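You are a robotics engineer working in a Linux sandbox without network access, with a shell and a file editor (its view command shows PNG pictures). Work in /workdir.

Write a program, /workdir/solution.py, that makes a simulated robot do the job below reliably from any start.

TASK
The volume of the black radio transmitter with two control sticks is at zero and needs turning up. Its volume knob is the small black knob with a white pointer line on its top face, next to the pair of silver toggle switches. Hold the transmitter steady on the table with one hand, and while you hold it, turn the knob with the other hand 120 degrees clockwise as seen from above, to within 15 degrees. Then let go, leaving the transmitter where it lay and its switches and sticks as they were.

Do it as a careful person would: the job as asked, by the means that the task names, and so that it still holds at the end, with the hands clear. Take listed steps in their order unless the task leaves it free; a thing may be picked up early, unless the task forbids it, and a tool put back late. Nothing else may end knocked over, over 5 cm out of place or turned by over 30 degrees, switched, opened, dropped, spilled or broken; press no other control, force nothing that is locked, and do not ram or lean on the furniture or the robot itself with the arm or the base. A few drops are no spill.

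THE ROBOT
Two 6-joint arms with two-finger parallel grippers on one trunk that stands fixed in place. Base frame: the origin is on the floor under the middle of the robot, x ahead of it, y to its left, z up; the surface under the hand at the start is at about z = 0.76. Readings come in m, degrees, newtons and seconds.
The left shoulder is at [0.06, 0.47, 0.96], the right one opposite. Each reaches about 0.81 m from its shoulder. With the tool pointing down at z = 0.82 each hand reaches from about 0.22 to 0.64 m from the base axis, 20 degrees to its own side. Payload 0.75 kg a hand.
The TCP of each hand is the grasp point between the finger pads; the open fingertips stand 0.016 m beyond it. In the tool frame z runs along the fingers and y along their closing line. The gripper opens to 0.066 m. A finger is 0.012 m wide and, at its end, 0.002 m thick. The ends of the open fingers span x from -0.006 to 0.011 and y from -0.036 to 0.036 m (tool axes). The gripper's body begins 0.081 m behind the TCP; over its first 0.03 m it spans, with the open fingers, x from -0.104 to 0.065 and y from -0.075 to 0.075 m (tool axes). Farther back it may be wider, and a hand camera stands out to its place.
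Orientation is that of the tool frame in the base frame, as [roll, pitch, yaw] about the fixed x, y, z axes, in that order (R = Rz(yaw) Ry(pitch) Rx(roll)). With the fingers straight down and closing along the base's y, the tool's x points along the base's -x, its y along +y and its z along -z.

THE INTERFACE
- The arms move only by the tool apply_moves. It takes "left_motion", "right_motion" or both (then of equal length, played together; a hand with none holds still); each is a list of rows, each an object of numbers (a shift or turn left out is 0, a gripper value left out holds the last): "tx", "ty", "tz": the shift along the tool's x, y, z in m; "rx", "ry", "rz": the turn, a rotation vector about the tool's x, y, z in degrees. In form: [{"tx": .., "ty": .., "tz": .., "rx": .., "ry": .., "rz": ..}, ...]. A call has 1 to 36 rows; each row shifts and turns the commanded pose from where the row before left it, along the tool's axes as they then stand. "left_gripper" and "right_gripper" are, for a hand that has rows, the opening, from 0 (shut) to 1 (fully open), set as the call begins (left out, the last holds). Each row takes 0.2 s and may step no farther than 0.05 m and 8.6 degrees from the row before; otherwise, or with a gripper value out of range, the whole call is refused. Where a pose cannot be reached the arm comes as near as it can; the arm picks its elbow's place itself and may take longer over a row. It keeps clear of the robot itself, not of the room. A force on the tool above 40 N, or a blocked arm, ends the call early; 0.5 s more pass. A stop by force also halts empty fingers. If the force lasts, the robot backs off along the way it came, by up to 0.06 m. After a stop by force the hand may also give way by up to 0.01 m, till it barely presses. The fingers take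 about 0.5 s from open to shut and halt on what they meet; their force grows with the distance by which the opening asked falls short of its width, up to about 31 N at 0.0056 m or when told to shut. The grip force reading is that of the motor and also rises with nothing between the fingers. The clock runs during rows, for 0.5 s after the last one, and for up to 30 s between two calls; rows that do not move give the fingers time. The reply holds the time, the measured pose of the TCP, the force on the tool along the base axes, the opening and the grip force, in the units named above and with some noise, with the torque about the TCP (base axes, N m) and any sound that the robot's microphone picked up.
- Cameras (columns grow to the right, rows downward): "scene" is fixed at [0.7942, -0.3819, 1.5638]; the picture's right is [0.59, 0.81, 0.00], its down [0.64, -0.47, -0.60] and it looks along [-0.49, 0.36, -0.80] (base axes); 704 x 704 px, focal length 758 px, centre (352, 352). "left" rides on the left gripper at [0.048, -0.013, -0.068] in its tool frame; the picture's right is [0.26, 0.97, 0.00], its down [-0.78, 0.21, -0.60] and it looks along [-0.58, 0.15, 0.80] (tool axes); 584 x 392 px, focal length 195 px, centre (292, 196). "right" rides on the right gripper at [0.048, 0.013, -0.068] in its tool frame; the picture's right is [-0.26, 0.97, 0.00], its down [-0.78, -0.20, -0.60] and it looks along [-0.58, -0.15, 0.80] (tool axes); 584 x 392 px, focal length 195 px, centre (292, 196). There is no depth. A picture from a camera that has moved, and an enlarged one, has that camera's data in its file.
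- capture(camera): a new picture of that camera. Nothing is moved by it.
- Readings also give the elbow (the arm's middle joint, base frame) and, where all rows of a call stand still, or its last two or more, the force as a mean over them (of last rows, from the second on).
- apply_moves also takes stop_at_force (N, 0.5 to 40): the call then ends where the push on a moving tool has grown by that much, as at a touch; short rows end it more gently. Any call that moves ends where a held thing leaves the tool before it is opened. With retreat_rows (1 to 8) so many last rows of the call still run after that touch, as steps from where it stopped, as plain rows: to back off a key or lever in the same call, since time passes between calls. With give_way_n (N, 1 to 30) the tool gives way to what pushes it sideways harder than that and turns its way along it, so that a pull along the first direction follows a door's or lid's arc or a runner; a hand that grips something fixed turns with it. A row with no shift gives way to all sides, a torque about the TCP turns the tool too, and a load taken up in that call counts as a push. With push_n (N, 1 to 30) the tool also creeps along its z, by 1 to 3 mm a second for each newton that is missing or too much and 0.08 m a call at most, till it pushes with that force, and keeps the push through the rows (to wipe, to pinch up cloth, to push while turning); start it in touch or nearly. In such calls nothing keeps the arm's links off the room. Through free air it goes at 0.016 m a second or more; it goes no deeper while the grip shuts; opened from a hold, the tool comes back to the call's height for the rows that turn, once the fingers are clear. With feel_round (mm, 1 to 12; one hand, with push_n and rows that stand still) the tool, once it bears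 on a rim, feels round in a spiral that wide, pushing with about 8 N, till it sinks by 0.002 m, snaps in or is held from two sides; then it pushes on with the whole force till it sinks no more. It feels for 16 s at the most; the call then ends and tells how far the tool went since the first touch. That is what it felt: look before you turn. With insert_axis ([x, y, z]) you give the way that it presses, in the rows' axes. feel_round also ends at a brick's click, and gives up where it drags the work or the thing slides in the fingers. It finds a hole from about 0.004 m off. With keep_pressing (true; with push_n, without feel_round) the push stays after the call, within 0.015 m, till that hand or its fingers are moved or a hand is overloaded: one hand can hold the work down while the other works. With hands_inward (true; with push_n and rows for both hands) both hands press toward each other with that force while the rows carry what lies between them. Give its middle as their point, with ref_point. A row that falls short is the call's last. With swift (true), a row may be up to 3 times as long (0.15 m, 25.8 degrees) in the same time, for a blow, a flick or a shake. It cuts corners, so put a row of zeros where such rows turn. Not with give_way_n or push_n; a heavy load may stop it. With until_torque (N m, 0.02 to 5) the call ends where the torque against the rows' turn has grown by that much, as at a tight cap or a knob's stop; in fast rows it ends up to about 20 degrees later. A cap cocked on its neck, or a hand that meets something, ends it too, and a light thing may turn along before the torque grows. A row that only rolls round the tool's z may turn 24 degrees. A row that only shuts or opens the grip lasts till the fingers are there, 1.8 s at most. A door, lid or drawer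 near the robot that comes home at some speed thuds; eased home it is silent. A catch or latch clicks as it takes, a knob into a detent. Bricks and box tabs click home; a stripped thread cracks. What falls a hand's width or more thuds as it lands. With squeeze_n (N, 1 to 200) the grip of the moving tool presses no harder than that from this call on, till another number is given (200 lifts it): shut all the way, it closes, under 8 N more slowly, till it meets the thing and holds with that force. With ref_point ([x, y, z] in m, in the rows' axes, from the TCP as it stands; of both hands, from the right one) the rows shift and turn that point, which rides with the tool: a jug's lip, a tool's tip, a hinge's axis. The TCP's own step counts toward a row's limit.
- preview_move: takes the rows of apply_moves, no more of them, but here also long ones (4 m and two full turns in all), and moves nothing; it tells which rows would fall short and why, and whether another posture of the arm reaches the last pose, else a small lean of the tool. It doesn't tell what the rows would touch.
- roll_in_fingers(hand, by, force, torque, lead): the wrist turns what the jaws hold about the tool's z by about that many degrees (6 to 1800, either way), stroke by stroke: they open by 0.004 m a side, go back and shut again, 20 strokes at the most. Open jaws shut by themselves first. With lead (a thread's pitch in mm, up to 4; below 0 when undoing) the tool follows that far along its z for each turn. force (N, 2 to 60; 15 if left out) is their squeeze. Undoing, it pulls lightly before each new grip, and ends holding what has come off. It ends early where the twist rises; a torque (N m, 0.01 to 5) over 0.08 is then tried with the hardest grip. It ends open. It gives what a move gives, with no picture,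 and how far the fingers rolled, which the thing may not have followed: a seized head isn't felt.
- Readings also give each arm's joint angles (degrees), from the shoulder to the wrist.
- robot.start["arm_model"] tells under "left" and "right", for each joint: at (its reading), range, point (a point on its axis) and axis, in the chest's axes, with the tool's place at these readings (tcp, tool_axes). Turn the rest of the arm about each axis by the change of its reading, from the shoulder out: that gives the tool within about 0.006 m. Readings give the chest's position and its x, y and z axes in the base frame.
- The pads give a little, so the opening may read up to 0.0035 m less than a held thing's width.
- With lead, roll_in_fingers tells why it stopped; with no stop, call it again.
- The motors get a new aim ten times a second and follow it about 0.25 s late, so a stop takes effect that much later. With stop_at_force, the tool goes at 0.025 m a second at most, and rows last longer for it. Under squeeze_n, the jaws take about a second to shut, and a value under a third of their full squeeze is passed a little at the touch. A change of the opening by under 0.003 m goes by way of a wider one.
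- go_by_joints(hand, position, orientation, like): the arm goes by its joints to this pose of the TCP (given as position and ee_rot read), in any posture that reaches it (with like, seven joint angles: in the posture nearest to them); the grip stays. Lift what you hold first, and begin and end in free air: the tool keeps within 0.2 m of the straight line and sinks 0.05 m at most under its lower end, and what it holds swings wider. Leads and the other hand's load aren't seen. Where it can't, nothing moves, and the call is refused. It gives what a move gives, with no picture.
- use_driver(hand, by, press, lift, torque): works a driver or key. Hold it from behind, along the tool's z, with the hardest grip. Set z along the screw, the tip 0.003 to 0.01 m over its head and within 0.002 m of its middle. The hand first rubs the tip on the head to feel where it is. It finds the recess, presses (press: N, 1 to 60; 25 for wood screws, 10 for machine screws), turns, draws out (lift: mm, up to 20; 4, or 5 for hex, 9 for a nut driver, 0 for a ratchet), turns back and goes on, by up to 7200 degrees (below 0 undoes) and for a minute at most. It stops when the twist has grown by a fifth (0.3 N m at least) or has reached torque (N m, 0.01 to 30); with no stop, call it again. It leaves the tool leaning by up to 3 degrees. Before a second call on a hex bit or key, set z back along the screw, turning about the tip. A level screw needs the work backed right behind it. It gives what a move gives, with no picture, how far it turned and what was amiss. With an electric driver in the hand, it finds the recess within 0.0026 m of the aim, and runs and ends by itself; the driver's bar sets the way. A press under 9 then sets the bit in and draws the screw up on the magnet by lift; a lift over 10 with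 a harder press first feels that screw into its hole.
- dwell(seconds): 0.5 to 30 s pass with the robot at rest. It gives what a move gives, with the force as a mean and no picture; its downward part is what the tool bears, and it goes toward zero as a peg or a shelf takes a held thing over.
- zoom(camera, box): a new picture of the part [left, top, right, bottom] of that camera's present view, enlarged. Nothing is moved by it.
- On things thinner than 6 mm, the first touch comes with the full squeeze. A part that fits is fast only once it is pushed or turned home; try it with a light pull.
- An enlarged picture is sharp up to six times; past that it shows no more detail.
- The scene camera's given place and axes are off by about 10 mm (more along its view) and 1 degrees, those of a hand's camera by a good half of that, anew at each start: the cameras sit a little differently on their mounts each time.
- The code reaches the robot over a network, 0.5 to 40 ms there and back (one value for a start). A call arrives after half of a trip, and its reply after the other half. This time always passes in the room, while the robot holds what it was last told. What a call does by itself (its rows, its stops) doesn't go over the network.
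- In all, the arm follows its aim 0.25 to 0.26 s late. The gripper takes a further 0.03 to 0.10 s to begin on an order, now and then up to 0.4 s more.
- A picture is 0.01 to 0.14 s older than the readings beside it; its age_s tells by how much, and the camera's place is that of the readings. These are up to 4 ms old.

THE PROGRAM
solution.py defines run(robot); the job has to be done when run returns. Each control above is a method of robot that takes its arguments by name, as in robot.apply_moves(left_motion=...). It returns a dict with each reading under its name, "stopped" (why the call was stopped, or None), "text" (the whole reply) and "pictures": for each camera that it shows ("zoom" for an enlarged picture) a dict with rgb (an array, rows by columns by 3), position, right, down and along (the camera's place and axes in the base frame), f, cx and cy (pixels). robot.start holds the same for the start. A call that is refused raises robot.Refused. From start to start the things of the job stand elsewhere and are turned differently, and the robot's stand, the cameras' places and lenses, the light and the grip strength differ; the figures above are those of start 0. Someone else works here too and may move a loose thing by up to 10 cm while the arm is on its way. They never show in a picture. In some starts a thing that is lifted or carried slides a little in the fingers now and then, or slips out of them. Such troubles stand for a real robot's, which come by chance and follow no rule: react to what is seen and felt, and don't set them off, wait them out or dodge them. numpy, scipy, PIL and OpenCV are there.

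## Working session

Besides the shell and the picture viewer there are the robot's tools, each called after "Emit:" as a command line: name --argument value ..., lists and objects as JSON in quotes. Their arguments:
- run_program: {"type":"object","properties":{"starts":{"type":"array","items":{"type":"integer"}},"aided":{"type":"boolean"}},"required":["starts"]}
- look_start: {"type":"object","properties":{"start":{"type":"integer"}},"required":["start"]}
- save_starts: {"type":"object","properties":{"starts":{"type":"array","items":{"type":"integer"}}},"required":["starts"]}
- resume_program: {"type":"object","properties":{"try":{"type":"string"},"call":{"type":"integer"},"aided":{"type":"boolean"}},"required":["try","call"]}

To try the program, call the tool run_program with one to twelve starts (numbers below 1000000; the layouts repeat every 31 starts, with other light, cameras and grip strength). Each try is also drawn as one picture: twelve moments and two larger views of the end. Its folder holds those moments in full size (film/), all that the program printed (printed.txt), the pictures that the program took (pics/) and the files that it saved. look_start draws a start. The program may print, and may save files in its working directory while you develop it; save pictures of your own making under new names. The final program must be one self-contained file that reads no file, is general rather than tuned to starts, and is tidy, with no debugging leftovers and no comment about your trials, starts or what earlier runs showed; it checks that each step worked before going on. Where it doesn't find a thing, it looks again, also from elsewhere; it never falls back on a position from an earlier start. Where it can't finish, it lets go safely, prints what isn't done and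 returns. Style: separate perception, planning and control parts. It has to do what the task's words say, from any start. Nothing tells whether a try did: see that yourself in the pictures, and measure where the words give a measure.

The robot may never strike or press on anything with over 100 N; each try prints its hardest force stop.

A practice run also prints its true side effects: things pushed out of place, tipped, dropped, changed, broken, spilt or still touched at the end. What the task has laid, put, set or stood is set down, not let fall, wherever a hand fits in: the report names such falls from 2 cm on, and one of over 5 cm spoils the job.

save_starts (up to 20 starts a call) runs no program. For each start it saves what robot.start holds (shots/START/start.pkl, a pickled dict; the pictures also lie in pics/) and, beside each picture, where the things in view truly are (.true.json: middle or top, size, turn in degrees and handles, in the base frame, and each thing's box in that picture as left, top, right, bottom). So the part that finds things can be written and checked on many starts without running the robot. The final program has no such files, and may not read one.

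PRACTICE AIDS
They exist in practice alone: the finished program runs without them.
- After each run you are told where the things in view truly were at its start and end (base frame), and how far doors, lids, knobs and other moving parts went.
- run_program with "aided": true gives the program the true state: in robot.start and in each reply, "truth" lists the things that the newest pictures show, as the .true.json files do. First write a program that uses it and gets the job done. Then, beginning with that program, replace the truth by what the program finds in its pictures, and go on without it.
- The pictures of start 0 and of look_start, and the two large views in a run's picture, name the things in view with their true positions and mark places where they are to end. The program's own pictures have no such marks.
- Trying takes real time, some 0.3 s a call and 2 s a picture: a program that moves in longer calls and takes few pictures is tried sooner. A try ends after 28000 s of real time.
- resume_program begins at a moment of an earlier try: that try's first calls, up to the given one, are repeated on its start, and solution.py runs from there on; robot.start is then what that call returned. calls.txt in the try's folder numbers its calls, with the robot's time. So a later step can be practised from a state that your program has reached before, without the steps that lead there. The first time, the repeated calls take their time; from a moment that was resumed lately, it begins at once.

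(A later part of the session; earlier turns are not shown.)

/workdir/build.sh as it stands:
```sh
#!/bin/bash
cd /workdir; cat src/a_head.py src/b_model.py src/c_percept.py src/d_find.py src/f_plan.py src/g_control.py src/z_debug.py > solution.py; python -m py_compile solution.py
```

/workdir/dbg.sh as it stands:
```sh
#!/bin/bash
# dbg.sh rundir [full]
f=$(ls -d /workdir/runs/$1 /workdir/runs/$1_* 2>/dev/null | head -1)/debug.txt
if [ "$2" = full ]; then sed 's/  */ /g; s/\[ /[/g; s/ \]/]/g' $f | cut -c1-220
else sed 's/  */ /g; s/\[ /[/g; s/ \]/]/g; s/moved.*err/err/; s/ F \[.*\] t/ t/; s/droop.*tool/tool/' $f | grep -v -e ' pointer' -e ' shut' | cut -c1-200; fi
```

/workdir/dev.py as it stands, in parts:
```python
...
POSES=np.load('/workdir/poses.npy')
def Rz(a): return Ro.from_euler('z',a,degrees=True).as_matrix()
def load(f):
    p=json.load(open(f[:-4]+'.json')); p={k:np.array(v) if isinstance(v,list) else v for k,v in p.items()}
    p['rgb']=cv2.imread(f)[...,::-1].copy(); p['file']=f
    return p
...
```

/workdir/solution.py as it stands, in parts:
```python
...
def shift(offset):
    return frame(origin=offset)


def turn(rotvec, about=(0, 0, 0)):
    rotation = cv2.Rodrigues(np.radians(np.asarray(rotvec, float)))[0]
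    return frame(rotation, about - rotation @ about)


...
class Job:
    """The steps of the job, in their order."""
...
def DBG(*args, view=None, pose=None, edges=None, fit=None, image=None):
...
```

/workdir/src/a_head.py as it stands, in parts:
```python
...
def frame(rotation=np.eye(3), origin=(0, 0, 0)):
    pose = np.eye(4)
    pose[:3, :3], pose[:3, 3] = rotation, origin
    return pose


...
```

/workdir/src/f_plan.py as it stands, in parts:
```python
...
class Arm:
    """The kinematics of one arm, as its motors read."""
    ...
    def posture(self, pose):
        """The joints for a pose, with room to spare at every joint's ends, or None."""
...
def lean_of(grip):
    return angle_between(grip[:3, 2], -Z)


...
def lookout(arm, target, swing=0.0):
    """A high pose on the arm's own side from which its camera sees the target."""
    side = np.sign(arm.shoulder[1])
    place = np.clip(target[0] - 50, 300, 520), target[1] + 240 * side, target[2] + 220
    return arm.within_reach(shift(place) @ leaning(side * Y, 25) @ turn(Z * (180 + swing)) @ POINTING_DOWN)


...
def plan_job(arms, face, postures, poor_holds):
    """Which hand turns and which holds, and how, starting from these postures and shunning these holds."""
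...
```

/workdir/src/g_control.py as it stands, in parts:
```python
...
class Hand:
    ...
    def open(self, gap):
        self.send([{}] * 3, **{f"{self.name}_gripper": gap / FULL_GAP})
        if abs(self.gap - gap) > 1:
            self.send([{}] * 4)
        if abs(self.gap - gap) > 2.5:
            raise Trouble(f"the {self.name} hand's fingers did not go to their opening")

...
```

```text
truly, at the start (base frame, m): radio transmitter middle [0.438, 0.207, 0.786], turned 73.0 degrees; transmitter volume knob middle [0.351, 0.188, 0.815], turned to 0.0 degrees (shut 0.0, open 240.0); transmitter mode switch middle [0.353, 0.165, 0.82], turned to -22.0 degrees (shut -22.0, open 22.0); throttle stick middle [0.405, 0.156, 0.828], turned to -25.0 degrees (shut -25.0, open 25.0); transmitter arm switch middle [0.34, 0.176, 0.82], turned to -22.0 degrees (shut -22.0, open 22.0); yaw gimbal middle [0.396, 0.159, 0.811], turned to 0.0 degrees (shut 0.0, open 25.0); transmitter calibrate button middle [0.453, 0.179, 0.816], slid to -0.0 (shut 0.0, open 0.001); transmitter beeper button middle [0.457, 0.192, 0.816], slid to -0.0 (shut 0.0, open 0.001); transmitter bind button middle [0.461, 0.205, 0.816], slid to -0.0 (shut 0.0, open 0.001); transmitter power button middle [0.466, 0.219, 0.816], slid to -0.0 (shut 0.0, open 0.001); pitch stick middle [0.431, 0.272, 0.83], turned to 0.0 degrees (shut 0.0, open 25.0); transmitter backlight switch middle [0.388, 0.284, 0.82], turned to -22.0 degrees (shut -22.0, open 22.0); roll gimbal middle [0.431, 0.272, 0.811], turned to -0.0 degrees (shut 0.0, open 25.0); front right motor middle [0.255, 0.788, 0.97], turned to -0.0 degrees (shut 0.0, open 360.0)
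truly, at the end (base frame, m): radio transmitter middle [0.438, 0.207, 0.786], turned 73.0 degrees; transmitter volume knob middle [0.352, 0.187, 0.815], turned to 119.4 degrees (shut 0.0, open 240.0); throttle stick middle [0.405, 0.156, 0.828], turned to -25.0 degrees (shut -25.0, open 25.0); yaw gimbal middle [0.397, 0.158, 0.811], turned to -0.0 degrees (shut 0.0, open 25.0); transmitter mode switch middle [0.354, 0.164, 0.82], turned to -22.0 degrees (shut -22.0, open 22.0); transmitter calibrate button middle [0.454, 0.179, 0.816], slid to -0.0 (shut 0.0, open 0.001); transmitter arm switch middle [0.34, 0.175, 0.82], turned to -22.0 degrees (shut -22.0, open 22.0); transmitter backlight switch middle [0.387, 0.283, 0.82], turned to -22.0 degrees (shut -22.0, open 22.0); pitch stick middle [0.431, 0.272, 0.83], turned to -0.0 degrees (shut 0.0, open 25.0); transmitter beeper button middle [0.458, 0.192, 0.816], slid to -0.0 (shut 0.0, open 0.001); roll gimbal middle [0.431, 0.272, 0.811], turned to -0.0 degrees (shut 0.0, open 25.0); transmitter bind button middle [0.462, 0.205, 0.816], slid to -0.0 (shut 0.0, open 0.001); transmitter power button middle [0.466, 0.218, 0.816], slid to -0.0 (shut 0.0, open 0.001); monitor power button middle [0.414, 0.73, 0.785], slid to -0.0 (shut 0.0, open 0.001); monitor source button middle [0.411, 0.743, 0.785], slid to -0.0 (shut 0.0, open 0.001); blue battery plug middle [0.687, 0.073, 0.764], turned 39.0 degrees
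truly, parts that move: transmitter volume knob turns from 0 (shut) to 240 (open) degrees: 0 at the start, 0 to 119.4 on the way, 119.4 at the end; transmitter mode switch turns from -22 (shut) to 22 (open) degrees: -22 at the start, -22 to -22 on the way, -22 at the end; throttle stick turns from -25 (shut) to 25 (open) degrees: -25 at the start, -25 to -25 on the way, -25 at the end; transmitter arm switch turns from -22 (shut) to 22 (open) degrees: -22 at the start, -22 to -22 on the way, -22 at the end; yaw gimbal turns from 0 (shut) to 25 (open) degrees: 0 at the start, 0 to 0 on the way, -0 at the end; transmitter calibrate button slides from 0 (shut) to 1 (open) mm: -0 at the start, -0 to -0 on the way, -0 at the end; transmitter beeper button slides from 0 (shut) to 1 (open) mm: -0 at the start, -0 to -0 on the way, -0 at the end; transmitter bind button slides from 0 (shut) to 1 (open) mm: -0 at the start, -0 to -0 on the way, -0 at the end
Done: the knob is turned 120 degrees clockwise and the hands are clear.

start 119: the program ran to its end; ended at 111 s after 74 calls; force stops 0; side effects: none; picture: runs/026_start119/film.png
truly, at the start (base frame, m): radio transmitter middle [0.467, 0.215, 0.786], turned 69.0 degrees; transmitter volume knob middle [0.38, 0.202, 0.815], turned to 0.0 degrees (shut 0.0, open 240.0); blue battery plug middle [0.538, -0.434, 0.764], turned -6.0 degrees; blue battery plus lead middle [0.535, -0.539, 0.764]; blue battery minus lead middle [0.538, -0.533, 0.764]; blue flight battery middle [0.575, -0.49, 0.777], turned -96.0 degrees; green battery plug middle [0.635, -0.452, 0.764], turned 2.0 degrees; green battery plus lead middle [0.648, -0.556, 0.764]; green battery minus lead middle [0.65, -0.55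, 0.764]; green flight battery middle [0.68, -0.502, 0.777], turned -88.0 degrees; pitch stick middle [0.466, 0.28, 0.83], turned to 0.0 degrees (shut 0.0, open 25.0); throttle stick middle [0.431, 0.166, 0.828], turned to -25.0 degrees (shut -25.0, open 25.0); roll gimbal middle [0.466, 0.28, 0.811], turned to -0.0 degrees (shut 0.0, open 25.0); yaw gimbal middle [0.422, 0.17, 0.811], turned to 0.0 degrees (shut 0.0, open 25.0); transmitter power button middle [0.496, 0.224, 0.816], slid to -0.0 (shut 0.0, open 0.001); transmitter bind button middle [0.491, 0.211, 0.816], slid to -0.0 (shut 0.0, open 0.001)
truly, at the end (base frame, m): radio transmitter middle [0.469, 0.215, 0.786], turned 69.0 degrees; transmitter volume knob middle [0.381, 0.201, 0.815], turned to 118.1 degrees (shut 0.0, open 240.0); transmitter backlight switch middle [0.423, 0.294, 0.82], turned to -22.0 degrees (shut -22.0, open 22.0); throttle stick middle [0.433, 0.166, 0.828], turned to -25.0 degrees (shut -25.0, open 25.0); pitch stick middle [0.466, 0.28, 0.83], turned to -0.0 degrees (shut 0.0, open 25.0); yaw gimbal middle [0.424, 0.17, 0.811], turned to -0.0 degrees (shut 0.0, open 25.0); roll gimbal middle [0.466, 0.28, 0.811], turned to -0.0 degrees (shut 0.0, open 25.0); transmitter mode switch middle [0.382, 0.178, 0.82], turned to -22.0 degrees (shut -22.0, open 22.0); transmitter calibrate button middle [0.483, 0.186, 0.816], slid to -0.0 (shut 0.0, open 0.001); transmitter arm switch middle [0.369, 0.19, 0.82], turned to -22.0 degrees (shut -22.0, open 22.0); transmitter beeper button middle [0.487, 0.199, 0.816], slid to -0.0 (shut 0.0, open 0.001); transmitter bind button middle [0.492, 0.212, 0.816], slid to -0.0 (shut 0.0, open 0.001); front right motor middle [0.737, 0.377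, 0.97], turned to -0.0 degrees (shut 0.0, open 360.0); transmitter power button middle [0.497, 0.225, 0.816], slid to -0.0 (shut 0.0, open 0.001); camera power button middle [0.731, 0.573, 0.906], slid to -0.0 (shut 0.0, open 0.001); camera record button middle [0.709, 0.627, 0.906], slid to -0.0 (shut 0.0, open 0.001)
truly, parts that move: transmitter volume knob turns from 0 (shut) to 240 (open) degrees: 0 at the start, 0 to 118.1 on the way, 118.1 at the end; pitch stick turns from 0 (shut) to 25 (open) degrees: 0 at the start, 0 to 0 on the way, -0 at the end; throttle stick turns from -25 (shut) to 25 (open) degrees: -25 at the start, -25 to -25 on the way, -25 at the end; roll gimbal turns from 0 (shut) to 25 (open) degrees: -0 at the start, -0 to -0 on the way, -0 at the end; yaw gimbal turns from 0 (shut) to 25 (open) degrees: 0 at the start, 0 to 0 on the way, -0 at the end; transmitter power button slides from 0 (shut) to 1 (open) mm: -0 at the start, -0 to -0 on the way, -0 at the end; transmitter bind button slides from 0 (shut) to 1 (open) mm: -0 at the start, -0 to -0 on the way, -0 at the end; front right motor turns from 0 (shut) to 360 (open) degrees: -0 at the start, -0 to -0 on the way, -0 at the end
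Done: the knob is turned 120 degrees clockwise and the hands are clear.

start 120: the program ran to its end; ended at 114 s after 77 calls; force stops 0; side effects: none; picture: runs/026_start120/film.png
truly, at the start (base frame, m): radio transmitter middle [0.586, -0.028, 0.786], turned 92.0 degrees; transmitter volume knob middle [0.511, -0.075, 0.815], turned to 0.0 degrees (shut 0.0, open 240.0); transmitter backlight switch middle [0.514, 0.028, 0.82], turned to -22.0 degrees (shut -22.0, open 22.0); pitch stick middle [0.559, 0.031, 0.83], turned to 0.0 degrees (shut 0.0, open 25.0); roll gimbal middle [0.559, 0.031, 0.811], turned to -0.0 degrees (shut 0.0, open 25.0); transmitter arm switch middle [0.504, -0.09, 0.82], turned to -22.0 degrees (shut -22.0, open 22.0); transmitter mode switch middle [0.521, -0.095, 0.82], turned to -22.0 degrees (shut -22.0, open 22.0); transmitter power button middle [0.609, -0.008, 0.816], slid to -0.0 (shut 0.0, open 0.001); throttle stick middle [0.572, -0.087, 0.828], turned to -25.0 degrees (shut -25.0, open 25.0); transmitter bind button middle [0.609, -0.022, 0.816], slid to -0.0 (shut 0.0, open 0.001); yaw gimbal middle [0.563, -0.087, 0.811], turned to 0.0 degrees (shut 0.0, open 25.0); transmitter beeper button middle [0.61, -0.036, 0.816], slid to -0.0 (shut 0.0, open 0.001); transmitter calibrate button middle [0.611, -0.049, 0.816], slid to -0.0 (shut 0.0, open 0.001); front right motor middle [0.737, 0.277, 0.97], turned to -0.0 degrees (shut 0.0, open 360.0)
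truly, at the end (base frame, m): radio transmitter middle [0.587, -0.029, 0.786], turned 92.0 degrees; transmitter volume knob middle [0.512, -0.076, 0.815], turned to 121.4 degrees (shut 0.0, open 240.0); front right motor middle [0.737, 0.277, 0.97], turned to -0.0 degrees (shut 0.0, open 360.0); pitch stick middle [0.559, 0.031, 0.83], turned to -0.0 degrees (shut 0.0, open 25.0); transmitter backlight switch middle [0.514, 0.027, 0.82], turned to -22.0 degrees (shut -22.0, open 22.0); roll gimbal middle [0.559, 0.031, 0.811], turned to -0.0 degrees (shut 0.0, open 25.0); transmitter mode switch middle [0.521, -0.096, 0.82], turned to -22.0 degrees (shut -22.0, open 22.0); transmitter arm switch middle [0.505, -0.09, 0.82], turned to -22.0 degrees (shut -22.0, open 22.0); throttle stick middle [0.573, -0.087, 0.828], turned to -25.0 degrees (shut -25.0, open 25.0); yaw gimbal middle [0.564, -0.088, 0.811], turned to -0.0 degrees (shut 0.0, open 25.0); transmitter power button middle [0.609, -0.009, 0.816], slid to -0.0 (shut 0.0, open 0.001); transmitter bind button middle [0.61, -0.022, 0.816], slid to -0.0 (shut 0.0, open 0.001); transmitter beeper button middle [0.61, -0.036, 0.816], slid to -0.0 (shut 0.0, open 0.001); transmitter calibrate button middle [0.611, -0.05, 0.816], slid to -0.0 (shut 0.0, open 0.001); blue battery plug middle [0.538, -0.534, 0.764], turned -6.0 degrees; camera power button middle [0.731, 0.473, 0.906], slid to -0.0 (shut 0.0, open 0.001)
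truly, parts that move: transmitter volume knob turns from 0 (shut) to 240 (open) degrees: 0 at the start, 0 to 121.4 on the way, 121.4 at the end; transmitter backlight switch turns from -22 (shut) to 22 (open) degrees: -22 at the start, -22 to -22 on the way, -22 at the end; pitch stick turns from 0 (shut) to 25 (open) degrees: 0 at the start, 0 to 0 on the way, -0 at the end; roll gimbal turns from 0 (shut) to 25 (open) degrees: -0 at the start, -0 to -0 on the way, -0 at the end; transmitter arm switch turns from -22 (shut) to 22 (open) degrees: -22 at the start, -22 to -22 on the way, -22 at the end; transmitter mode switch turns from -22 (shut) to 22 (open) degrees: -22 at the start, -22 to -22 on the way, -22 at the end; transmitter power button slides from 0 (shut) to 1 (open) mm: -0 at the start, -0 to -0 on the way, -0 at the end; throttle stick turns from -25 (shut) to 25 (open) degrees: -25 at the start, -25 to -25 on the way, -25 at the end
Done: the knob is turned 121 degrees clockwise and the hands are clear.

start 51: the program ran to its end; ended at 123 s after 79 calls; force stops 0; side effects: none; picture: runs/026_start51/film.png
truly, at the start (base frame, m): radio transmitter middle [0.435, 0.026, 0.786], turned 84.0 degrees; transmitter volume knob middle [0.354, -0.009, 0.815], turned to 0.0 degrees (shut 0.0, open 240.0); transmitter backlight switch middle [0.371, 0.092, 0.82], turned to -22.0 degrees (shut -22.0, open 22.0); pitch stick middle [0.416, 0.089, 0.83], turned to 0.0 degrees (shut 0.0, open 25.0); transmitter mode switch middle [0.36, -0.031, 0.82], turned to -22.0 degrees (shut -22.0, open 22.0); transmitter arm switch middle [0.345, -0.023, 0.82], turned to -22.0 degrees (shut -22.0, open 22.0); roll gimbal middle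 [0.416, 0.089, 0.811], turned to -0.0 degrees (shut 0.0, open 25.0); throttle stick middle [0.413, -0.03, 0.828], turned to -25.0 degrees (shut -25.0, open 25.0); yaw gimbal middle [0.404, -0.029, 0.811], turned to 0.0 degrees (shut 0.0, open 25.0); transmitter power button middle [0.46, 0.043, 0.816], slid to -0.0 (shut 0.0, open 0.001); transmitter bind button middle [0.459, 0.029, 0.816], slid to -0.0 (shut 0.0, open 0.001); transmitter beeper button middle [0.457, 0.015, 0.816], slid to -0.0 (shut 0.0, open 0.001); transmitter calibrate button middle [0.456, 0.002, 0.816], slid to -0.0 (shut 0.0, open 0.001); blue battery plug middle [0.538, -0.334, 0.764], turned -6.0 degrees; blue flight battery middle [0.575, -0.39, 0.777], turned -96.0 degrees
truly, at the end (base frame, m): radio transmitter middle [0.435, 0.026, 0.786], turned 85.0 degrees; transmitter volume knob middle [0.355, -0.011, 0.815], turned to 117.8 degrees (shut 0.0, open 240.0); pitch stick middle [0.415, 0.088, 0.83], turned to -0.0 degrees (shut 0.0, open 25.0); throttle stick middle [0.414, -0.031, 0.828], turned to -25.0 degrees (shut -25.0, open 25.0); transmitter mode switch middle [0.361, -0.033, 0.82], turned to -22.0 degrees (shut -22.0, open 22.0); transmitter backlight switch middle [0.37, 0.09, 0.82], turned to -22.0 degrees (shut -22.0, open 22.0); transmitter arm switch middle [0.346, -0.025, 0.82], turned to -22.0 degrees (shut -22.0, open 22.0); yaw gimbal middle [0.405, -0.03, 0.811], turned to -0.0 degrees (shut 0.0, open 25.0); roll gimbal middle [0.415, 0.088, 0.811], turned to -0.0 degrees (shut 0.0, open 25.0); transmitter calibrate button middle [0.456, 0.002, 0.816], slid to -0.0 (shut 0.0, open 0.001); transmitter power button middle [0.46, 0.043, 0.816], slid to -0.0 (shut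 0.0, open 0.001); transmitter beeper button middle [0.458, 0.015, 0.816], slid to -0.0 (shut 0.0, open 0.001); transmitter bind button middle [0.459, 0.029, 0.816], slid to -0.0 (shut 0.0, open 0.001); blue flight battery middle [0.575, -0.39, 0.777], turned -96.0 degrees; green flight battery middle [0.68, -0.402, 0.777], turned -88.0 degrees; green battery minus lead middle [0.65, -0.45, 0.764]
truly, parts that move: transmitter volume knob turns from 0 (shut) to 240 (open) degrees: 0 at the start, 0 to 117.8 on the way, 117.8 at the end; transmitter backlight switch turns from -22 (shut) to 22 (open) degrees: -22 at the start, -22 to -22 on the way, -22 at the end; pitch stick turns from 0 (shut) to 25 (open) degrees: 0 at the start, 0 to 0 on the way, -0 at the end; transmitter mode switch turns from -22 (shut) to 22 (open) degrees: -22 at the start, -22 to -22 on the way, -22 at the end; transmitter arm switch turns from -22 (shut) to 22 (open) degrees: -22 at the start, -22 to -22 on the way, -22 at the end; roll gimbal turns from 0 (shut) to 25 (open) degrees: -0 at the start, -0 to -0 on the way, -0 at the end; throttle stick turns from -25 (shut) to 25 (open) degrees: -25 at the start, -25 to -25 on the way, -25 at the end; yaw gimbal turns from 0 (shut) to 25 (open) degrees: 0 at the start, 0 to 0 on the way, -0 at the end
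Done: the knob is turned 116 degrees clockwise and the hands are clear.

start 52: the program ran to its end; ended at 132 s after 90 calls; force stops 0; side effects: none; picture: runs/026_start52/film.png
truly, at the start (base frame, m): radio transmitter middle [0.541, 0.024, 0.786], turned 70.0 degrees; transmitter volume knob middle [0.453, 0.009, 0.815], turned to 0.0 degrees (shut 0.0, open 240.0); transmitter arm switch middle [0.441, -0.002, 0.82], turned to -22.0 degrees (shut -22.0, open 22.0); transmitter mode switch middle [0.454, -0.013, 0.82], turned to -22.0 degrees (shut -22.0, open 22.0); throttle stick middle [0.505, -0.025, 0.828], turned to -25.0 degrees (shut -25.0, open 25.0); yaw gimbal middle [0.497, -0.022, 0.811], turned to 0.0 degrees (shut 0.0, open 25.0); transmitter calibrate button middle [0.555, -0.005, 0.816], slid to -0.0 (shut 0.0, open 0.001); transmitter beeper button middle [0.56, 0.008, 0.816], slid to -0.0 (shut 0.0, open 0.001); transmitter backlight switch middle [0.494, 0.103, 0.82], turned to -22.0 degrees (shut -22.0, open 22.0); transmitter bind button middle [0.564, 0.021, 0.816], slid to -0.0 (shut 0.0, open 0.001); pitch stick middle [0.537, 0.09, 0.83], turned to 0.0 degrees (shut 0.0, open 25.0); transmitter power button middle [0.569, 0.034, 0.816], slid to -0.0 (shut 0.0, open 0.001); roll gimbal middle [0.537, 0.09, 0.811], turned to -0.0 degrees (shut 0.0, open 25.0)
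truly, at the end (base frame, m): radio transmitter middle [0.538, 0.024, 0.786], turned 69.0 degrees; transmitter volume knob middle [0.45, 0.011, 0.815], turned to 120.0 degrees (shut 0.0, open 240.0); transmitter backlight switch middle [0.494, 0.104, 0.82], turned to -22.0 degrees (shut -22.0, open 22.0); pitch stick middle [0.536, 0.089, 0.83], turned to -0.0 degrees (shut 0.0, open 25.0); roll gimbal middle [0.536, 0.089, 0.811], turned to -0.0 degrees (shut 0.0, open 25.0); throttle stick middle [0.501, -0.024, 0.828], turned to -25.0 degrees (shut -25.0, open 25.0); yaw gimbal middle [0.493, -0.021, 0.811], turned to -0.0 degrees (shut 0.0, open 25.0); transmitter mode switch middle [0.451, -0.012, 0.82], turned to -22.0 degrees (shut -22.0, open 22.0); transmitter arm switch middle [0.438, 0.0, 0.82], turned to -22.0 degrees (shut -22.0, open 22.0); transmitter calibrate button middle [0.551, -0.005, 0.816], slid to -0.0 (shut 0.0, open 0.001); transmitter beeper button middle [0.556, 0.007, 0.816], slid to -0.0 (shut 0.0, open 0.001); transmitter power button middle [0.566, 0.033, 0.816], slid to -0.0 (shut 0.0, open 0.001); transmitter bind button middle [0.561, 0.02, 0.816], slid to -0.0 (shut 0.0, open 0.001); blue battery plug middle [0.738, -0.334, 0.764], turned -6.0 degrees; blue flight battery middle [0.775, -0.39, 0.777], turned -96.0 degrees; blue battery minus lead middle [0.738, -0.433, 0.764]
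truly, parts that move: transmitter volume knob turns from 0 (shut) to 240 (open) degrees: 0 at the start, 0 to 124.6 on the way, 120 at the end; transmitter arm switch turns from -22 (shut) to 22 (open) degrees: -22 at the start, -22 to -22 on the way, -22 at the end; transmitter mode switch turns from -22 (shut) to 22 (open) degrees: -22 at the start, -22 to -22 on the way, -22 at the end; throttle stick turns from -25 (shut) to 25 (open) degrees: -25 at the start, -25 to -25 on the way, -25 at the end; yaw gimbal turns from 0 (shut) to 25 (open) degrees: 0 at the start, 0 to 0 on the way, -0 at the end; transmitter calibrate button slides from 0 (shut) to 1 (open) mm: -0 at the start, -0 to -0 on the way, -0 at the end; transmitter beeper button slides from 0 (shut) to 1 (open) mm: -0 at the start, -0 to -0 on the way, -0 at the end; transmitter backlight switch turns from -22 (shut) to 22 (open) degrees: -22 at the start, -22 to -22 on the way, -22 at the end
Done: the knob is turned 119 degrees clockwise and the hands are clear.

start 49: the program ran to its end; ended at 118 s after 75 calls; force stops 0; side effects: none; picture: runs/026_start49/film.png
truly, at the start (base frame, m): radio transmitter middle [0.424, 0.152, 0.786], turned 135.0 degrees; transmitter volume knob middle [0.401, 0.067, 0.815], turned to 0.0 degrees (shut 0.0, open 240.0); pitch stick middle [0.363, 0.177, 0.83], turned to 0.0 degrees (shut 0.0, open 25.0); transmitter power button middle [0.426, 0.182, 0.816], slid to -0.0 (shut 0.0, open 0.001); transmitter bind button middle [0.436, 0.173, 0.816], slid to -0.0 (shut 0.0, open 0.001); transmitter arm switch middle [0.406, 0.051, 0.82], turned to -22.0 degrees (shut -22.0, open 22.0); roll gimbal middle [0.363, 0.177,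 0.811], turned to -0.0 degrees (shut 0.0, open 25.0); transmitter beeper button middle [0.446, 0.163, 0.816], slid to -0.0 (shut 0.0, open 0.001); transmitter calibrate button middle [0.456, 0.153, 0.816], slid to -0.0 (shut 0.0, open 0.001); transmitter mode switch middle [0.422, 0.058, 0.82], turned to -22.0 degrees (shut -22.0, open 22.0); transmitter backlight switch middle [0.333, 0.143, 0.82], turned to -22.0 degrees (shut -22.0, open 22.0); throttle stick middle [0.454, 0.1, 0.828], turned to -25.0 degrees (shut -25.0, open 25.0); yaw gimbal middle [0.447, 0.093, 0.811], turned to 0.0 degrees (shut 0.0, open 25.0); front right motor middle [0.737, 0.327, 0.97], turned to -0.0 degrees (shut 0.0, open 360.0); second goggles side strap middle [0.647, 0.511, 0.777]; camera record button middle [0.709, 0.577, 0.906], slid to -0.0 (shut 0.0, open 0.001)
truly, at the end (base frame, m): radio transmitter middle [0.423, 0.152, 0.786], turned 134.0 degrees; transmitter volume knob middle [0.399, 0.067, 0.815], turned to 119.6 degrees (shut 0.0, open 240.0); transmitter arm switch middle [0.404, 0.051, 0.82], turned to -22.0 degrees (shut -22.0, open 22.0); transmitter mode switch middle [0.42, 0.058, 0.82], turned to -22.0 degrees (shut -22.0, open 22.0); throttle stick middle [0.453, 0.099, 0.828], turned to -25.0 degrees (shut -25.0, open 25.0); yaw gimbal middle [0.446, 0.093, 0.811], turned to 0.0 degrees (shut 0.0, open 25.0); pitch stick middle [0.363, 0.177, 0.83], turned to 0.0 degrees (shut 0.0, open 25.0); transmitter backlight switch middle [0.332, 0.145, 0.82], turned to -22.0 degrees (shut -22.0, open 22.0); transmitter power button middle [0.427, 0.182, 0.816], slid to -0.0 (shut 0.0, open 0.001); roll gimbal middle [0.363, 0.177, 0.811], turned to 0.0 degrees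 (shut 0.0, open 25.0); transmitter calibrate button middle [0.456, 0.153, 0.816], slid to -0.0 (shut 0.0, open 0.001); transmitter bind button middle [0.436, 0.172, 0.816], slid to -0.0 (shut 0.0, open 0.001); transmitter beeper button middle [0.446, 0.162, 0.816], slid to -0.0 (shut 0.0, open 0.001); front right motor middle [0.737, 0.327, 0.97], turned to -0.0 degrees (shut 0.0, open 360.0); second goggles side strap middle [0.647, 0.511, 0.777]; goggles head pad middle [0.603, 0.59, 0.763], turned -80.0 degrees
truly, parts that move: transmitter volume knob turns from 0 (shut) to 240 (open) degrees: 0 at the start, 0 to 119.6 on the way, 119.6 at the end; pitch stick turns from 0 (shut) to 25 (open) degrees: 0 at the start, 0 to 0 on the way, 0 at the end; transmitter power button slides from 0 (shut) to 1 (open) mm: -0 at the start, -0 to -0 on the way, -0 at the end; transmitter bind button slides from 0 (shut) to 1 (open) mm: -0 at the start, -0 to -0 on the way, -0 at the end; transmitter arm switch turns from -22 (shut) to 22 (open) degrees: -22 at the start, -22 to -22 on the way, -22 at the end; roll gimbal turns from 0 (shut) to 25 (open) degrees: -0 at the start, -0 to -0 on the way, 0 at the end; transmitter beeper button slides from 0 (shut) to 1 (open) mm: -0 at the start, -0 to -0 on the way, -0 at the end; transmitter calibrate button slides from 0 (shut) to 1 (open) mm: -0 at the start, -0 to -0 on the way, -0 at the end
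Done: the knob is turned 119 degrees clockwise and the hands are clear.

start 53: the program ran to its end; ended at 121 s after 84 calls; force stops 0; side effects: none; picture: runs/026_start53/film.png
truly, at the start (base frame, m): radio transmitter middle [0.566, 0.039, 0.786], turned 125.0 degrees; transmitter volume knob middle [0.529, -0.041, 0.815], turned to 0.0 degrees (shut 0.0, open 240.0); transmitter backlight switch middle [0.475, 0.046, 0.82], turned to -22.0 degrees (shut -22.0, open 22.0); pitch stick middle [0.511, 0.073, 0.83], turned to 0.0 degrees (shut 0.0, open 25.0); roll gimbal middle [0.511, 0.073, 0.811], turned to -0.0 degrees (shut 0.0, open 25.0); transmitter power button middle [0.574, 0.068, 0.816], slid to -0.0 (shut 0.0, open 0.001); transmitter arm switch middle [0.531, -0.058, 0.82], turned to -22.0 degrees (shut -22.0, open 22.0); transmitter bind button middle [0.582, 0.057, 0.816], slid to -0.0 (shut 0.0, open 0.001); transmitter beeper button middle [0.59, 0.045, 0.816], slid to -0.0 (shut 0.0, open 0.001); transmitter mode switch middle [0.548, -0.054, 0.82], turned to -22.0 degrees (shut -22.0, open 22.0); throttle stick middle [0.587, -0.018, 0.828], turned to -25.0 degrees (shut -25.0, open 25.0); transmitter calibrate button middle [0.598, 0.034, 0.816], slid to -0.0 (shut 0.0, open 0.001); yaw gimbal middle [0.579, -0.023, 0.811], turned to 0.0 degrees (shut 0.0, open 25.0)
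truly, at the end (base frame, m): radio transmitter middle [0.566, 0.038, 0.786], turned 125.0 degrees; transmitter volume knob middle [0.528, -0.043, 0.815], turned to 120.1 degrees (shut 0.0, open 240.0); transmitter arm switch middle [0.53, -0.059, 0.82], turned to -22.0 degrees (shut -22.0, open 22.0); transmitter mode switch middle [0.547, -0.055, 0.82], turned to -22.0 degrees (shut -22.0, open 22.0); throttle stick middle [0.586, -0.02, 0.828], turned to -25.0 degrees (shut -25.0, open 25.0); yaw gimbal middle [0.578, -0.025, 0.811], turned to 0.0 degrees (shut 0.0, open 25.0); pitch stick middle [0.51, 0.072, 0.83], turned to -0.0 degrees (shut 0.0, open 25.0); roll gimbal middle [0.51, 0.072, 0.811], turned to 0.0 degrees (shut 0.0, open 25.0); transmitter power button middle [0.574, 0.066, 0.816], slid to -0.0 (shut 0.0, open 0.001); front right motor middle [0.787, 0.427, 0.97], turned to -0.0 degrees (shut 0.0, open 360.0); transmitter calibrate button middle [0.598, 0.033, 0.816], slid to -0.0 (shut 0.0, open 0.001); transmitter beeper button middle [0.59, 0.044, 0.816], slid to -0.0 (shut 0.0, open 0.001); transmitter bind button middle [0.582, 0.055, 0.816], slid to -0.0 (shut 0.0, open 0.001); blue battery plug middle [0.588, -0.384, 0.764], turned -6.0 degrees; blue flight battery middle [0.625, -0.44, 0.777], turned -96.0 degrees; blue battery minus lead middle [0.588, -0.483, 0.764]
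truly, parts that move: transmitter volume knob turns from 0 (shut) to 240 (open) degrees: 0 at the start, 0 to 124.4 on the way, 120.1 at the end; transmitter backlight switch turns from -22 (shut) to 22 (open) degrees: -22 at the start, -22 to -22 on the way, -22 at the end; pitch stick turns from 0 (shut) to 25 (open) degrees: 0 at the start, 0 to 0 on the way, -0 at the end; roll gimbal turns from 0 (shut) to 25 (open) degrees: -0 at the start, -0 to -0 on the way, 0 at the end; transmitter power button slides from 0 (shut) to 1 (open) mm: -0 at the start, -0 to -0 on the way, -0 at the end; transmitter arm switch turns from -22 (shut) to 22 (open) degrees: -22 at the start, -22 to -22 on the way, -22 at the end; transmitter bind button slides from 0 (shut) to 1 (open) mm: -0 at the start, -0 to -0 on the way, -0 at the end; transmitter beeper button slides from 0 (shut) to 1 (open) mm: -0 at the start, -0 to -0 on the way, -0 at the end
Done: the knob is turned 118 degrees clockwise and the hands are clear.

start 55: the program ran to its end; ended at 121 s after 77 calls; force stops 0; side effects: none; picture: runs/026_start55/film.png
truly, at the start (base frame, m): radio transmitter middle [0.571, -0.027, 0.786], turned 19.0 degrees; transmitter volume knob middle [0.505, 0.031, 0.815], turned to 0.0 degrees (shut 0.0, open 240.0); throttle stick middle [0.511, -0.031, 0.828], turned to -25.0 degrees (shut -25.0, open 25.0); transmitter mode switch middle [0.488, 0.016, 0.82], turned to -22.0 degrees (shut -22.0, open 22.0); yaw gimbal middle [0.508, -0.022, 0.811], turned to 0.0 degrees (shut 0.0, open 25.0); transmitter arm switch middle [0.489, 0.033, 0.82], turned to -22.0 degrees (shut -22.0, open 22.0); transmitter calibrate button middle [0.558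, -0.057, 0.816], slid to -0.0 (shut 0.0, open 0.001); transmitter beeper button middle [0.571, -0.052, 0.816], slid to -0.0 (shut 0.0, open 0.001); transmitter bind button middle [0.584, -0.048, 0.816], slid to -0.0 (shut 0.0, open 0.001); transmitter power button middle [0.597, -0.043, 0.816], slid to -0.0 (shut 0.0, open 0.001); transmitter backlight switch middle [0.604, 0.058, 0.82], turned to -22.0 degrees (shut -22.0, open 22.0); pitch stick middle [0.62, 0.016, 0.83], turned to 0.0 degrees (shut 0.0, open 25.0); roll gimbal middle [0.62, 0.016, 0.811], turned to -0.0 degrees (shut 0.0, open 25.0)
truly, at the end (base frame, m): radio transmitter middle [0.57, -0.026, 0.786], turned 20.0 degrees; transmitter volume knob middle [0.503, 0.031, 0.815], turned to 120.3 degrees (shut 0.0, open 240.0); transmitter backlight switch middle [0.601, 0.06, 0.82], turned to -22.0 degrees (shut -22.0, open 22.0); transmitter arm switch middle [0.487, 0.034, 0.82], turned to -22.0 degrees (shut -22.0, open 22.0); transmitter mode switch middle [0.486, 0.016, 0.82], turned to -22.0 degrees (shut -22.0, open 22.0); pitch stick middle [0.618, 0.018, 0.83], turned to -0.0 degrees (shut 0.0, open 25.0); roll gimbal middle [0.618, 0.018, 0.811], turned to -0.0 degrees (shut 0.0, open 25.0); throttle stick middle [0.51, -0.031, 0.828], turned to -25.0 degrees (shut -25.0, open 25.0); yaw gimbal middle [0.506, -0.022, 0.811], turned to -0.0 degrees (shut 0.0, open 25.0); blue battery plug middle [0.538, -0.434, 0.764], turned -6.0 degrees; transmitter calibrate button middle [0.557, -0.056, 0.816], slid to -0.0 (shut 0.0, open 0.001); transmitter beeper button middle [0.57, -0.051, 0.816], slid to -0.0 (shut 0.0, open 0.001); transmitter bind button middle [0.583, -0.046, 0.816], slid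 to -0.0 (shut 0.0, open 0.001); transmitter power button middle [0.596, -0.042, 0.816], slid to -0.0 (shut 0.0, open 0.001); blue flight battery middle [0.575, -0.49, 0.777], turned -96.0 degrees; green battery plug middle [0.635, -0.452, 0.764], turned 2.0 degrees
truly, parts that move: transmitter volume knob turns from 0 (shut) to 240 (open) degrees: 0 at the start, 0 to 120.3 on the way, 120.3 at the end; throttle stick turns from -25 (shut) to 25 (open) degrees: -25 at the start, -25 to -25 on the way, -25 at the end; transmitter mode switch turns from -22 (shut) to 22 (open) degrees: -22 at the start, -22 to -22 on the way, -22 at the end; yaw gimbal turns from 0 (shut) to 25 (open) degrees: 0 at the start, 0 to 0 on the way, -0 at the end; transmitter arm switch turns from -22 (shut) to 22 (open) degrees: -22 at the start, -22 to -22 on the way, -22 at the end; transmitter calibrate button slides from 0 (shut) to 1 (open) mm: -0 at the start, -0 to -0 on the way, -0 at the end; transmitter beeper button slides from 0 (shut) to 1 (open) mm: -0 at the start, -0 to -0 on the way, -0 at the end; transmitter bind button slides from 0 (shut) to 1 (open) mm: -0 at the start, -0 to -0 on the way, -0 at the end
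Done: the knob is turned 121 degrees clockwise and the hands are clear.

start 61: the program ran to its end; ended at 127 s after 85 calls; force stops 0; side effects: none; picture: runs/026_start61/film.png
truly, at the start (base frame, m): radio transmitter middle [0.503, 0.0, 0.786], turned 64.0 degrees; transmitter volume knob middle [0.415, -0.005, 0.815], turned to 0.0 degrees (shut 0.0, open 240.0); transmitter mode switch middle [0.413, -0.028, 0.82], turned to -22.0 degrees (shut -22.0, open 22.0); transmitter arm switch middle [0.402, -0.015, 0.82], turned to -22.0 degrees (shut -22.0, open 22.0); transmitter backlight switch middle [0.466, 0.083, 0.82], turned to -22.0 degrees (shut -22.0, open 22.0); throttle stick middle [0.463, -0.045, 0.828], turned to -25.0 degrees (shut -25.0, open 25.0); yaw gimbal middle [0.455, -0.041, 0.811], turned to 0.0 degrees (shut 0.0, open 25.0); pitch stick middle [0.507, 0.065, 0.83], turned to 0.0 degrees (shut 0.0, open 25.0); roll gimbal middle [0.507, 0.065, 0.811], turned to -0.0 degrees (shut 0.0, open 25.0); transmitter calibrate button middle [0.514, -0.031, 0.816], slid to -0.0 (shut 0.0, open 0.001); transmitter beeper button middle [0.52, -0.018, 0.816], slid to -0.0 (shut 0.0, open 0.001); transmitter bind button middle [0.526, -0.006, 0.816], slid to -0.0 (shut 0.0, open 0.001); transmitter power button middle [0.533, 0.006, 0.816], slid to -0.0 (shut 0.0, open 0.001); front right motor middle [0.737, 0.177, 0.97], turned to -0.0 degrees (shut 0.0, open 360.0)
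truly, at the end (base frame, m): radio transmitter middle [0.503, 0.0, 0.786], turned 64.0 degrees; transmitter volume knob middle [0.415, -0.006, 0.815], turned to 121.5 degrees (shut 0.0, open 240.0); transmitter backlight switch middle [0.465, 0.083, 0.82], turned to -22.0 degrees (shut -22.0, open 22.0); pitch stick middle [0.507, 0.065, 0.83], turned to -0.1 degrees (shut 0.0, open 25.0); throttle stick middle [0.463, -0.045, 0.828], turned to -25.0 degrees (shut -25.0, open 25.0); roll gimbal middle [0.507, 0.065, 0.811], turned to 0.0 degrees (shut 0.0, open 25.0); yaw gimbal middle [0.455, -0.041, 0.811], turned to 0.0 degrees (shut 0.0, open 25.0); transmitter mode switch middle [0.414, -0.029, 0.82], turned to -22.0 degrees (shut -22.0, open 22.0); front right motor middle [0.737, 0.177, 0.97], turned to -0.0 degrees (shut 0.0, open 360.0); transmitter calibrate button middle [0.514, -0.03, 0.816], slid to -0.0 (shut 0.0, open 0.001); transmitter arm switch middle [0.402, -0.016, 0.82], turned to -22.0 degrees (shut -22.0, open 22.0); transmitter beeper button middle [0.521, -0.018, 0.816], slid to -0.0 (shut 0.0, open 0.001); transmitter bind button middle [0.527, -0.005, 0.816], slid to -0.0 (shut 0.0, open 0.001); transmitter power button middle [0.533, 0.007, 0.816], slid to -0.0 (shut 0.0, open 0.001); camera power button middle [0.731, 0.373, 0.906], slid to -0.0 (shut 0.0, open 0.001); second goggles side strap middle [0.647, 0.361, 0.777]
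truly, parts that move: transmitter volume knob turns from 0 (shut) to 240 (open) degrees: 0 at the start, 0 to 121.5 on the way, 121.5 at the end; transmitter mode switch turns from -22 (shut) to 22 (open) degrees: -22 at the start, -22 to -22 on the way, -22 at the end; transmitter arm switch turns from -22 (shut) to 22 (open) degrees: -22 at the start, -22 to -22 on the way, -22 at the end; transmitter backlight switch turns from -22 (shut) to 22 (open) degrees: -22 at the start, -22 to -22 on the way, -22 at the end; throttle stick turns from -25 (shut) to 25 (open) degrees: -25 at the start, -25 to -25 on the way, -25 at the end; yaw gimbal turns from 0 (shut) to 25 (open) degrees: 0 at the start, 0 to 0 on the way, 0 at the end; pitch stick turns from 0 (shut) to 25 (open) degrees: 0 at the start, -0.1 to 0 on the way, -0.1 at the end; roll gimbal turns from 0 (shut) to 25 (open) degrees: -0 at the start, -0 to -0 on the way, 0 at the end
Done: the knob is turned 122 degrees clockwise and the hands are clear.
```

```bash
cd /workdir && rm -rf src_bak_ctx8 && cp -r src src_bak_ctx8 && cat > margins.py <<'E'
import sys,re,glob,numpy as np
for d in sorted(glob.glob('runs/%s_*'%sys.argv[1])):
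    L=[l.split(None,1)[1].strip() for l in open(d+'/debug.txt') if len(l.split())>1]
    fits=[tuple(map(float,l.split()[1:3])) for l in L if l.startswith('fit ')]
    fing=[int(l.split()[1]) for l in L if l.startswith('fingers ')]
    rid=[float(l.split()[-1]) for l in L if l.startswith('ridge')]
    held=[round(float(l.split()[1])) for l in L if l.startswith('held?')]
    lu=''; n=0; ns=[]
    for l in L:
        if l.startswith('line up'): n+=1
        if l.startswith('held?') and n: ns.append(n); n=0
    r=sorted((round(a/max(b,1),2),int(a)) for a,b in fits)
    print(d[5:],'fits',r[:3],'minN',int(min(a for a,b in fits)),'fing',fing,'ridge',round(min(rid),2) if rid else None,'held',held,'lineups',ns,[l[:90] for l in L if 'TROUBLE' in l or 'HELD UP' in l])
E
python margins.py 026
```

```text
026_start108 fits [(0.68, 344), (0.79, 396), (0.82, 139)] minN 139 fing [79, 90, 108, 104] ridge 0.31 held [6, 15, 15, 15, 14, 14] lineups [4, 1, 1, 1] []
026_start119 fits [(0.79, 400), (0.82, 412), (0.84, 333)] minN 119 fing [83, 108, 108] ridge 0.37 held [12, 20, 20, 20, 20, 20] lineups [4, 1, 1, 1] []
026_start120 fits [(0.77, 389), (0.79, 206), (0.87, 437)] minN 125 fing [89, 101, 108] ridge 0.34 held [5, 19, 19, 19, 19, 19] lineups [5, 1, 1, 1] []
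026_start49 fits [(0.67, 60), (0.73, 118), (0.77, 388)] minN 60 fing [101, 100] ridge 0.47 held [5, 5, 5, 5, 5] lineups [4, 1, 1, 2] []
026_start51 fits [(0.11, 53), (0.43, 216), (0.81, 407)] minN 37 fing [82, 86, 108, 101] ridge 0.33 held [5, 5, 5, 5, 5] lineups [4, 1, 1, 1] []
026_start52 fits [(0.8, 402), (0.84, 423), (0.87, 437)] minN 150 fing [95, 86, 108, 108] ridge 0.42 held [5, 5, 5, 5, 5, 5] lineups [4, 1, 2, 1, 2] []
026_start53 fits [(0.72, 364), (0.77, 101), (0.8, 312)] minN 101 fing [94, 102, 108] ridge 0.36 held [5, 5, 5, 5, 5, 5] lineups [5, 1, 1, 2, 1] []
026_start55 fits [(0.83, 419), (0.84, 425), (0.87, 429)] minN 82 fing [99, 93, 105] ridge 0.54 held [5, 5, 5, 5, 5] lineups [5, 1, 1, 1] []
026_start61 fits [(0.78, 394), (0.84, 422), (0.88, 149)] minN 122 fing [83, 85, 108, 104] ridge 0.46 held [5, 5, 5, 4, 4] lineups [7, 1, 1, 1] []
026_start62 fits [(0.7, 353), (0.8, 383), (0.82, 125)] minN 110 fing [98, 95, 108] ridge -0.06 held [8, 19, 19, 19, 19, 19, 19, 19] lineups [4, 2, 1, 1, 2, 2] []
026_start63 fits [(0.08, 41), (0.1, 50), (0.17, 84)] minN 41 fing [98, 96, 108] ridge 0.31 held [5, 20, 20, 20, 20, 20] lineups [5, 1, 1, 1] []
026_start71 fits [(0.7, 98), (0.84, 76), (0.86, 77)] minN 76 fing [76, 108, 87, 108] ridge 0.59 held [5, 5, 5, 5, 5] lineups [4, 2, 2, 2] []
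```

```bash
cd /workdir && ./dbg.sh 026_start51 | head -16 | cut -c1-150; ./dbg.sh 026_start63 | head -24| cut -c1-150; ./dbg.sh 026_start62 | grep -B3 -A6 "ridge.* -0.0"; ./dbg.sh 026_start108 | grep -e held -e "in place" | head -8
```

```text
1 fingers 82 108 0.25
2 fingers 86 108 0.18
3 fit 407 504 1.1
4 fingers 108 108 0.15
5 fit 216 504 0.44
6 fit 53 504 0.5
7 fit 347 380 0.23
8 left face [420.23 26.16 802.06] 80.7 change [1.23 -31.84 -9.44] tool [230.24 70.9 216.42]
9 fingers 101 108 0.14
10 fit 438 498 0.17
11 right face [435.44 30.46 811.75] 83.8 change [-13.56 -6.54 0.25] tool [-248.34 21.39 204.25]
12 PLAN left lean 3.99999999999995 -17.017887341759394 [57.83 46.81 62.01 3.3 68.71 -75.66] hold [-88.36 -62.93 -25.] 0.0 29.0 [43.95 59.29 46.26 0.05
13 right err [-1.15 -0.31 7.17] t 36.7
14 fit 37 39 0.67
15 fit 130 135 0.4
16 right face [429.85 34.11 811.78] 85.0 change [-5.59 3.65 0.02] tool [-117.01 -37.98 127.3]
1 fingers 98 108 0.14
2 fingers 96 108 0.16
3 fit 252 504 2.87
4 fit 84 502 2.36
5 fit 41 504 9.29
6 fit 363 402 0.13
7 left face [338.42 204.83 809.64] -162.4 change [6.42 -6.17 -1.86] tool [-84.97 -64.63 221.45]
8 fingers 108 108 0.15
9 fit 50 504 0.38
10 fit 193 249 0.48
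11 right face [344.78 205.59 810.53] -165.4 change [-2.22 9.59 -0.97] tool [50.15 400.58 213.08]
12 PLAN left lean 3.99999999999995 -17.015213893750307 [44.36 32.03 89. -3.71 56.56 30.94] hold [20.58 76.57 13.7] 75.0 0.0 [58.07 52.51 84.67 142.68 
13 right err [0.57 -0.15 1.93] t 40.2
14 fit 321 376 0.11
15 right face [337.18 202.33 805.75] -164.9 change [-7.59 -3.26 -4.78] tool [29.57 114.75 155.49]
16 right err [0.99 0.28 -0.05] t 44.7
17 fit 313 414 0.62
18 right face [335.47 200.16 805.1] -164.5 change [-1.72 -2.17 -0.65] tool [37.61 112.53 69.83]
19 right err [-0.43 -1.2 -1.04] t 47.1
20 fit 252 329 0.89
21 right face [334.99 200.12 805.16] -164.4 change [-0.48 -0.04 0.07] tool [30.77 96.59 40.35]
22 right err [-1.05 -0.26 -1.43] t 50.5
23 in place? 0.0 [-1.05 -0.26 7.57]
24 right err [0.55 1.04 4.83] t 52.0
104 POINTER 352.0 98.0
105 fit 147 175 0.25
106 right face [555.62 -42.48 809.94] 68.6 change [0.75 0.04 -1.93] tool [-43.37 77.5 19.66]
107 ridge (np.int64(350), np.int64(12)) 0.4453233 -0.057913955
108 line up [inf inf inf]
109 right err [0.39 -0.22 -0.1] t 97.5
110 fit 144 171 0.49
111 right face [555.1 -42.46 810.73] 68.7 change [-0.52 0.02 0.79] tool [-42.59 76.38 18.07]
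112 ridge (np.int64(353), np.int64(10)) 0.5175382 0.48817027
113 POINTER 353.0 97.0
21 in place? 0.0 [0.09 0.06 10.3]
24 held? 6.480054656051834 [2.9, 2.1, 0.9]
25 in place? 0.0 [-0.44 -0.8 4.8]
26 in place? 0.0 [-0.44 -0.8 4.8]
29 held? 14.596814269503739 [4.8, 3.3, 4.0]
30 in place? 0.0 [3.32 -3.75 -0.54]
57 held? 14.570890497621122 [1.5, -0.6, 4.0]
58 in place? 0.0 [3.17 -3.89 -0.56]
```

```bash
cd /workdir && cat > t_mc.py <<'E'
from dev import *
import time,sys
exec(''.join(open(f'src/{f}.py').read() for f in('a_head','b_model','f_plan')))
rng=np.random.default_rng(int(sys.argv[1]))
for i in range(31):
    s=pickle.load(open(f'shots/{i}/start.pkl','rb')); arms=[Arm(s,h) for h in('left','right')]
    P=POSES[i%31]; a=rng.uniform(0,6.28); d=rng.uniform(30,100); yaw=P[2]+rng.uniform(-15,15)
    TX=frame(Rz(yaw),[P[0]*1000+d*np.cos(a),P[1]*1000+d*np.sin(a),811.5]); t=time.time()
    post={a.name:a.posture(lookout(a,TX[:3,3])) for a in arms}
    if any(p is None for p in post.values()): print(i,TX[:2,3].round(),round(yaw),'NO LOOKOUT'); continue
    try: p=plan_job(arms,TX,post,[])
    except Trouble as e: print(i,TX[:2,3].round(),round(yaw),'NONE',round(time.time()-t),flush=True); continue
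    k=p.stroke.grip; g=p.hold.grip
    print(i,TX[:2,3].round(),round(yaw),p.turner[0],'lean',round(lean_of(k)),'ask',round(np.degrees(k[2,1])),'elb',round(p.stroke.route[-1][2]),'| hold',g[:3,3].round(),'lean',round(lean_of(g)),'w',p.hold.width,'c',round(p.cost),round(time.time()-t),flush=True)
E
export OMP_NUM_THREADS=1; (python t_mc.py 1 > p1.txt & python t_mc.py 2 > p2.txt; wait); cat p1.txt p2.txt | awk '/NO/ || $(NF-1)>90'; cat p1.txt p2.txt | wc -l
```

```text
18 [437. 186.] 146 r lean 28 ask 15 elb 39 | hold [ 88. -63. -25.] lean 0 w 29.0 c 108 13
19 [ 535. -108.] 56 r lean 0 ask 0 elb 66 | hold [26. 74. 12.] lean 70 w 0.0 c 93 10
22 [582. 112.] 134 r lean 32 ask 27 elb 37 | hold [ 87. -57. -25.] lean 0 w 29.0 c 179 11
24 [618. -64.] 22 l lean 28 ask 18 elb 42 | hold [-89. -65. -26.] lean 10 w 29.0 c 115 4
27 [589.  55.] 83 l lean 16 ask 8 elb 41 | hold [-99. -51.  -5.] lean 50 w 0.0 c 91 8
10 [552. 112.] 128 r lean 28 ask 22 elb 46 | hold [ 88. -63. -25.] lean 0 w 29.0 c 123 11
22 [616.  75.] 125 r lean 32 ask 27 elb 43 | hold [ 85. -42. -20.] lean 10 w 34.0 c 178 10
24 [571. -98.] 22 l lean 24 ask 16 elb 37 | hold [-88. -63. -25.] lean 0 w 29.0 c 100 10
62
```

```bash
cd /workdir && ./build.sh && cat >> solution.py <<'E'


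_look = Job.look
_state = {"n": 0}
def _shifted_look(self, name, fits, about, leeway):
    out = _look(self, name, fits, about, leeway)
    if _state["n"] == 1 and _state["late"]:
        _nudge(self)
    return out
def _nudge(self):
    _state["n"] = 2
    for eye in self.eyes.values():
        eye.face = shift(_state["d"]) @ eye.face @ turn(Z * _state["yaw"])
    DBG("NUDGE", _state)
    print("nudge", _state)
_plan = Job.make_plan
def _shifted_plan(self):
    if _state["n"] == 0:
        rng = np.random.default_rng(int(abs(self.eyes["left"].face[0, 3]) * 1000))
        a, d = rng.uniform(0, 6.28), rng.uniform(25, 100)
        _state.update(n=1, d=np.round(d * np.array([np.cos(a), np.sin(a), 0])), late=rng.random() < 0.4, yaw=round(rng.uniform(-10, 10)))
        if not _state["late"]:
            _nudge(self)
    _plan(self)
Job.look, Job.make_plan = _shifted_look, _shifted_plan
E
python -m py_compile solution.py
```

```text
(no output)
```

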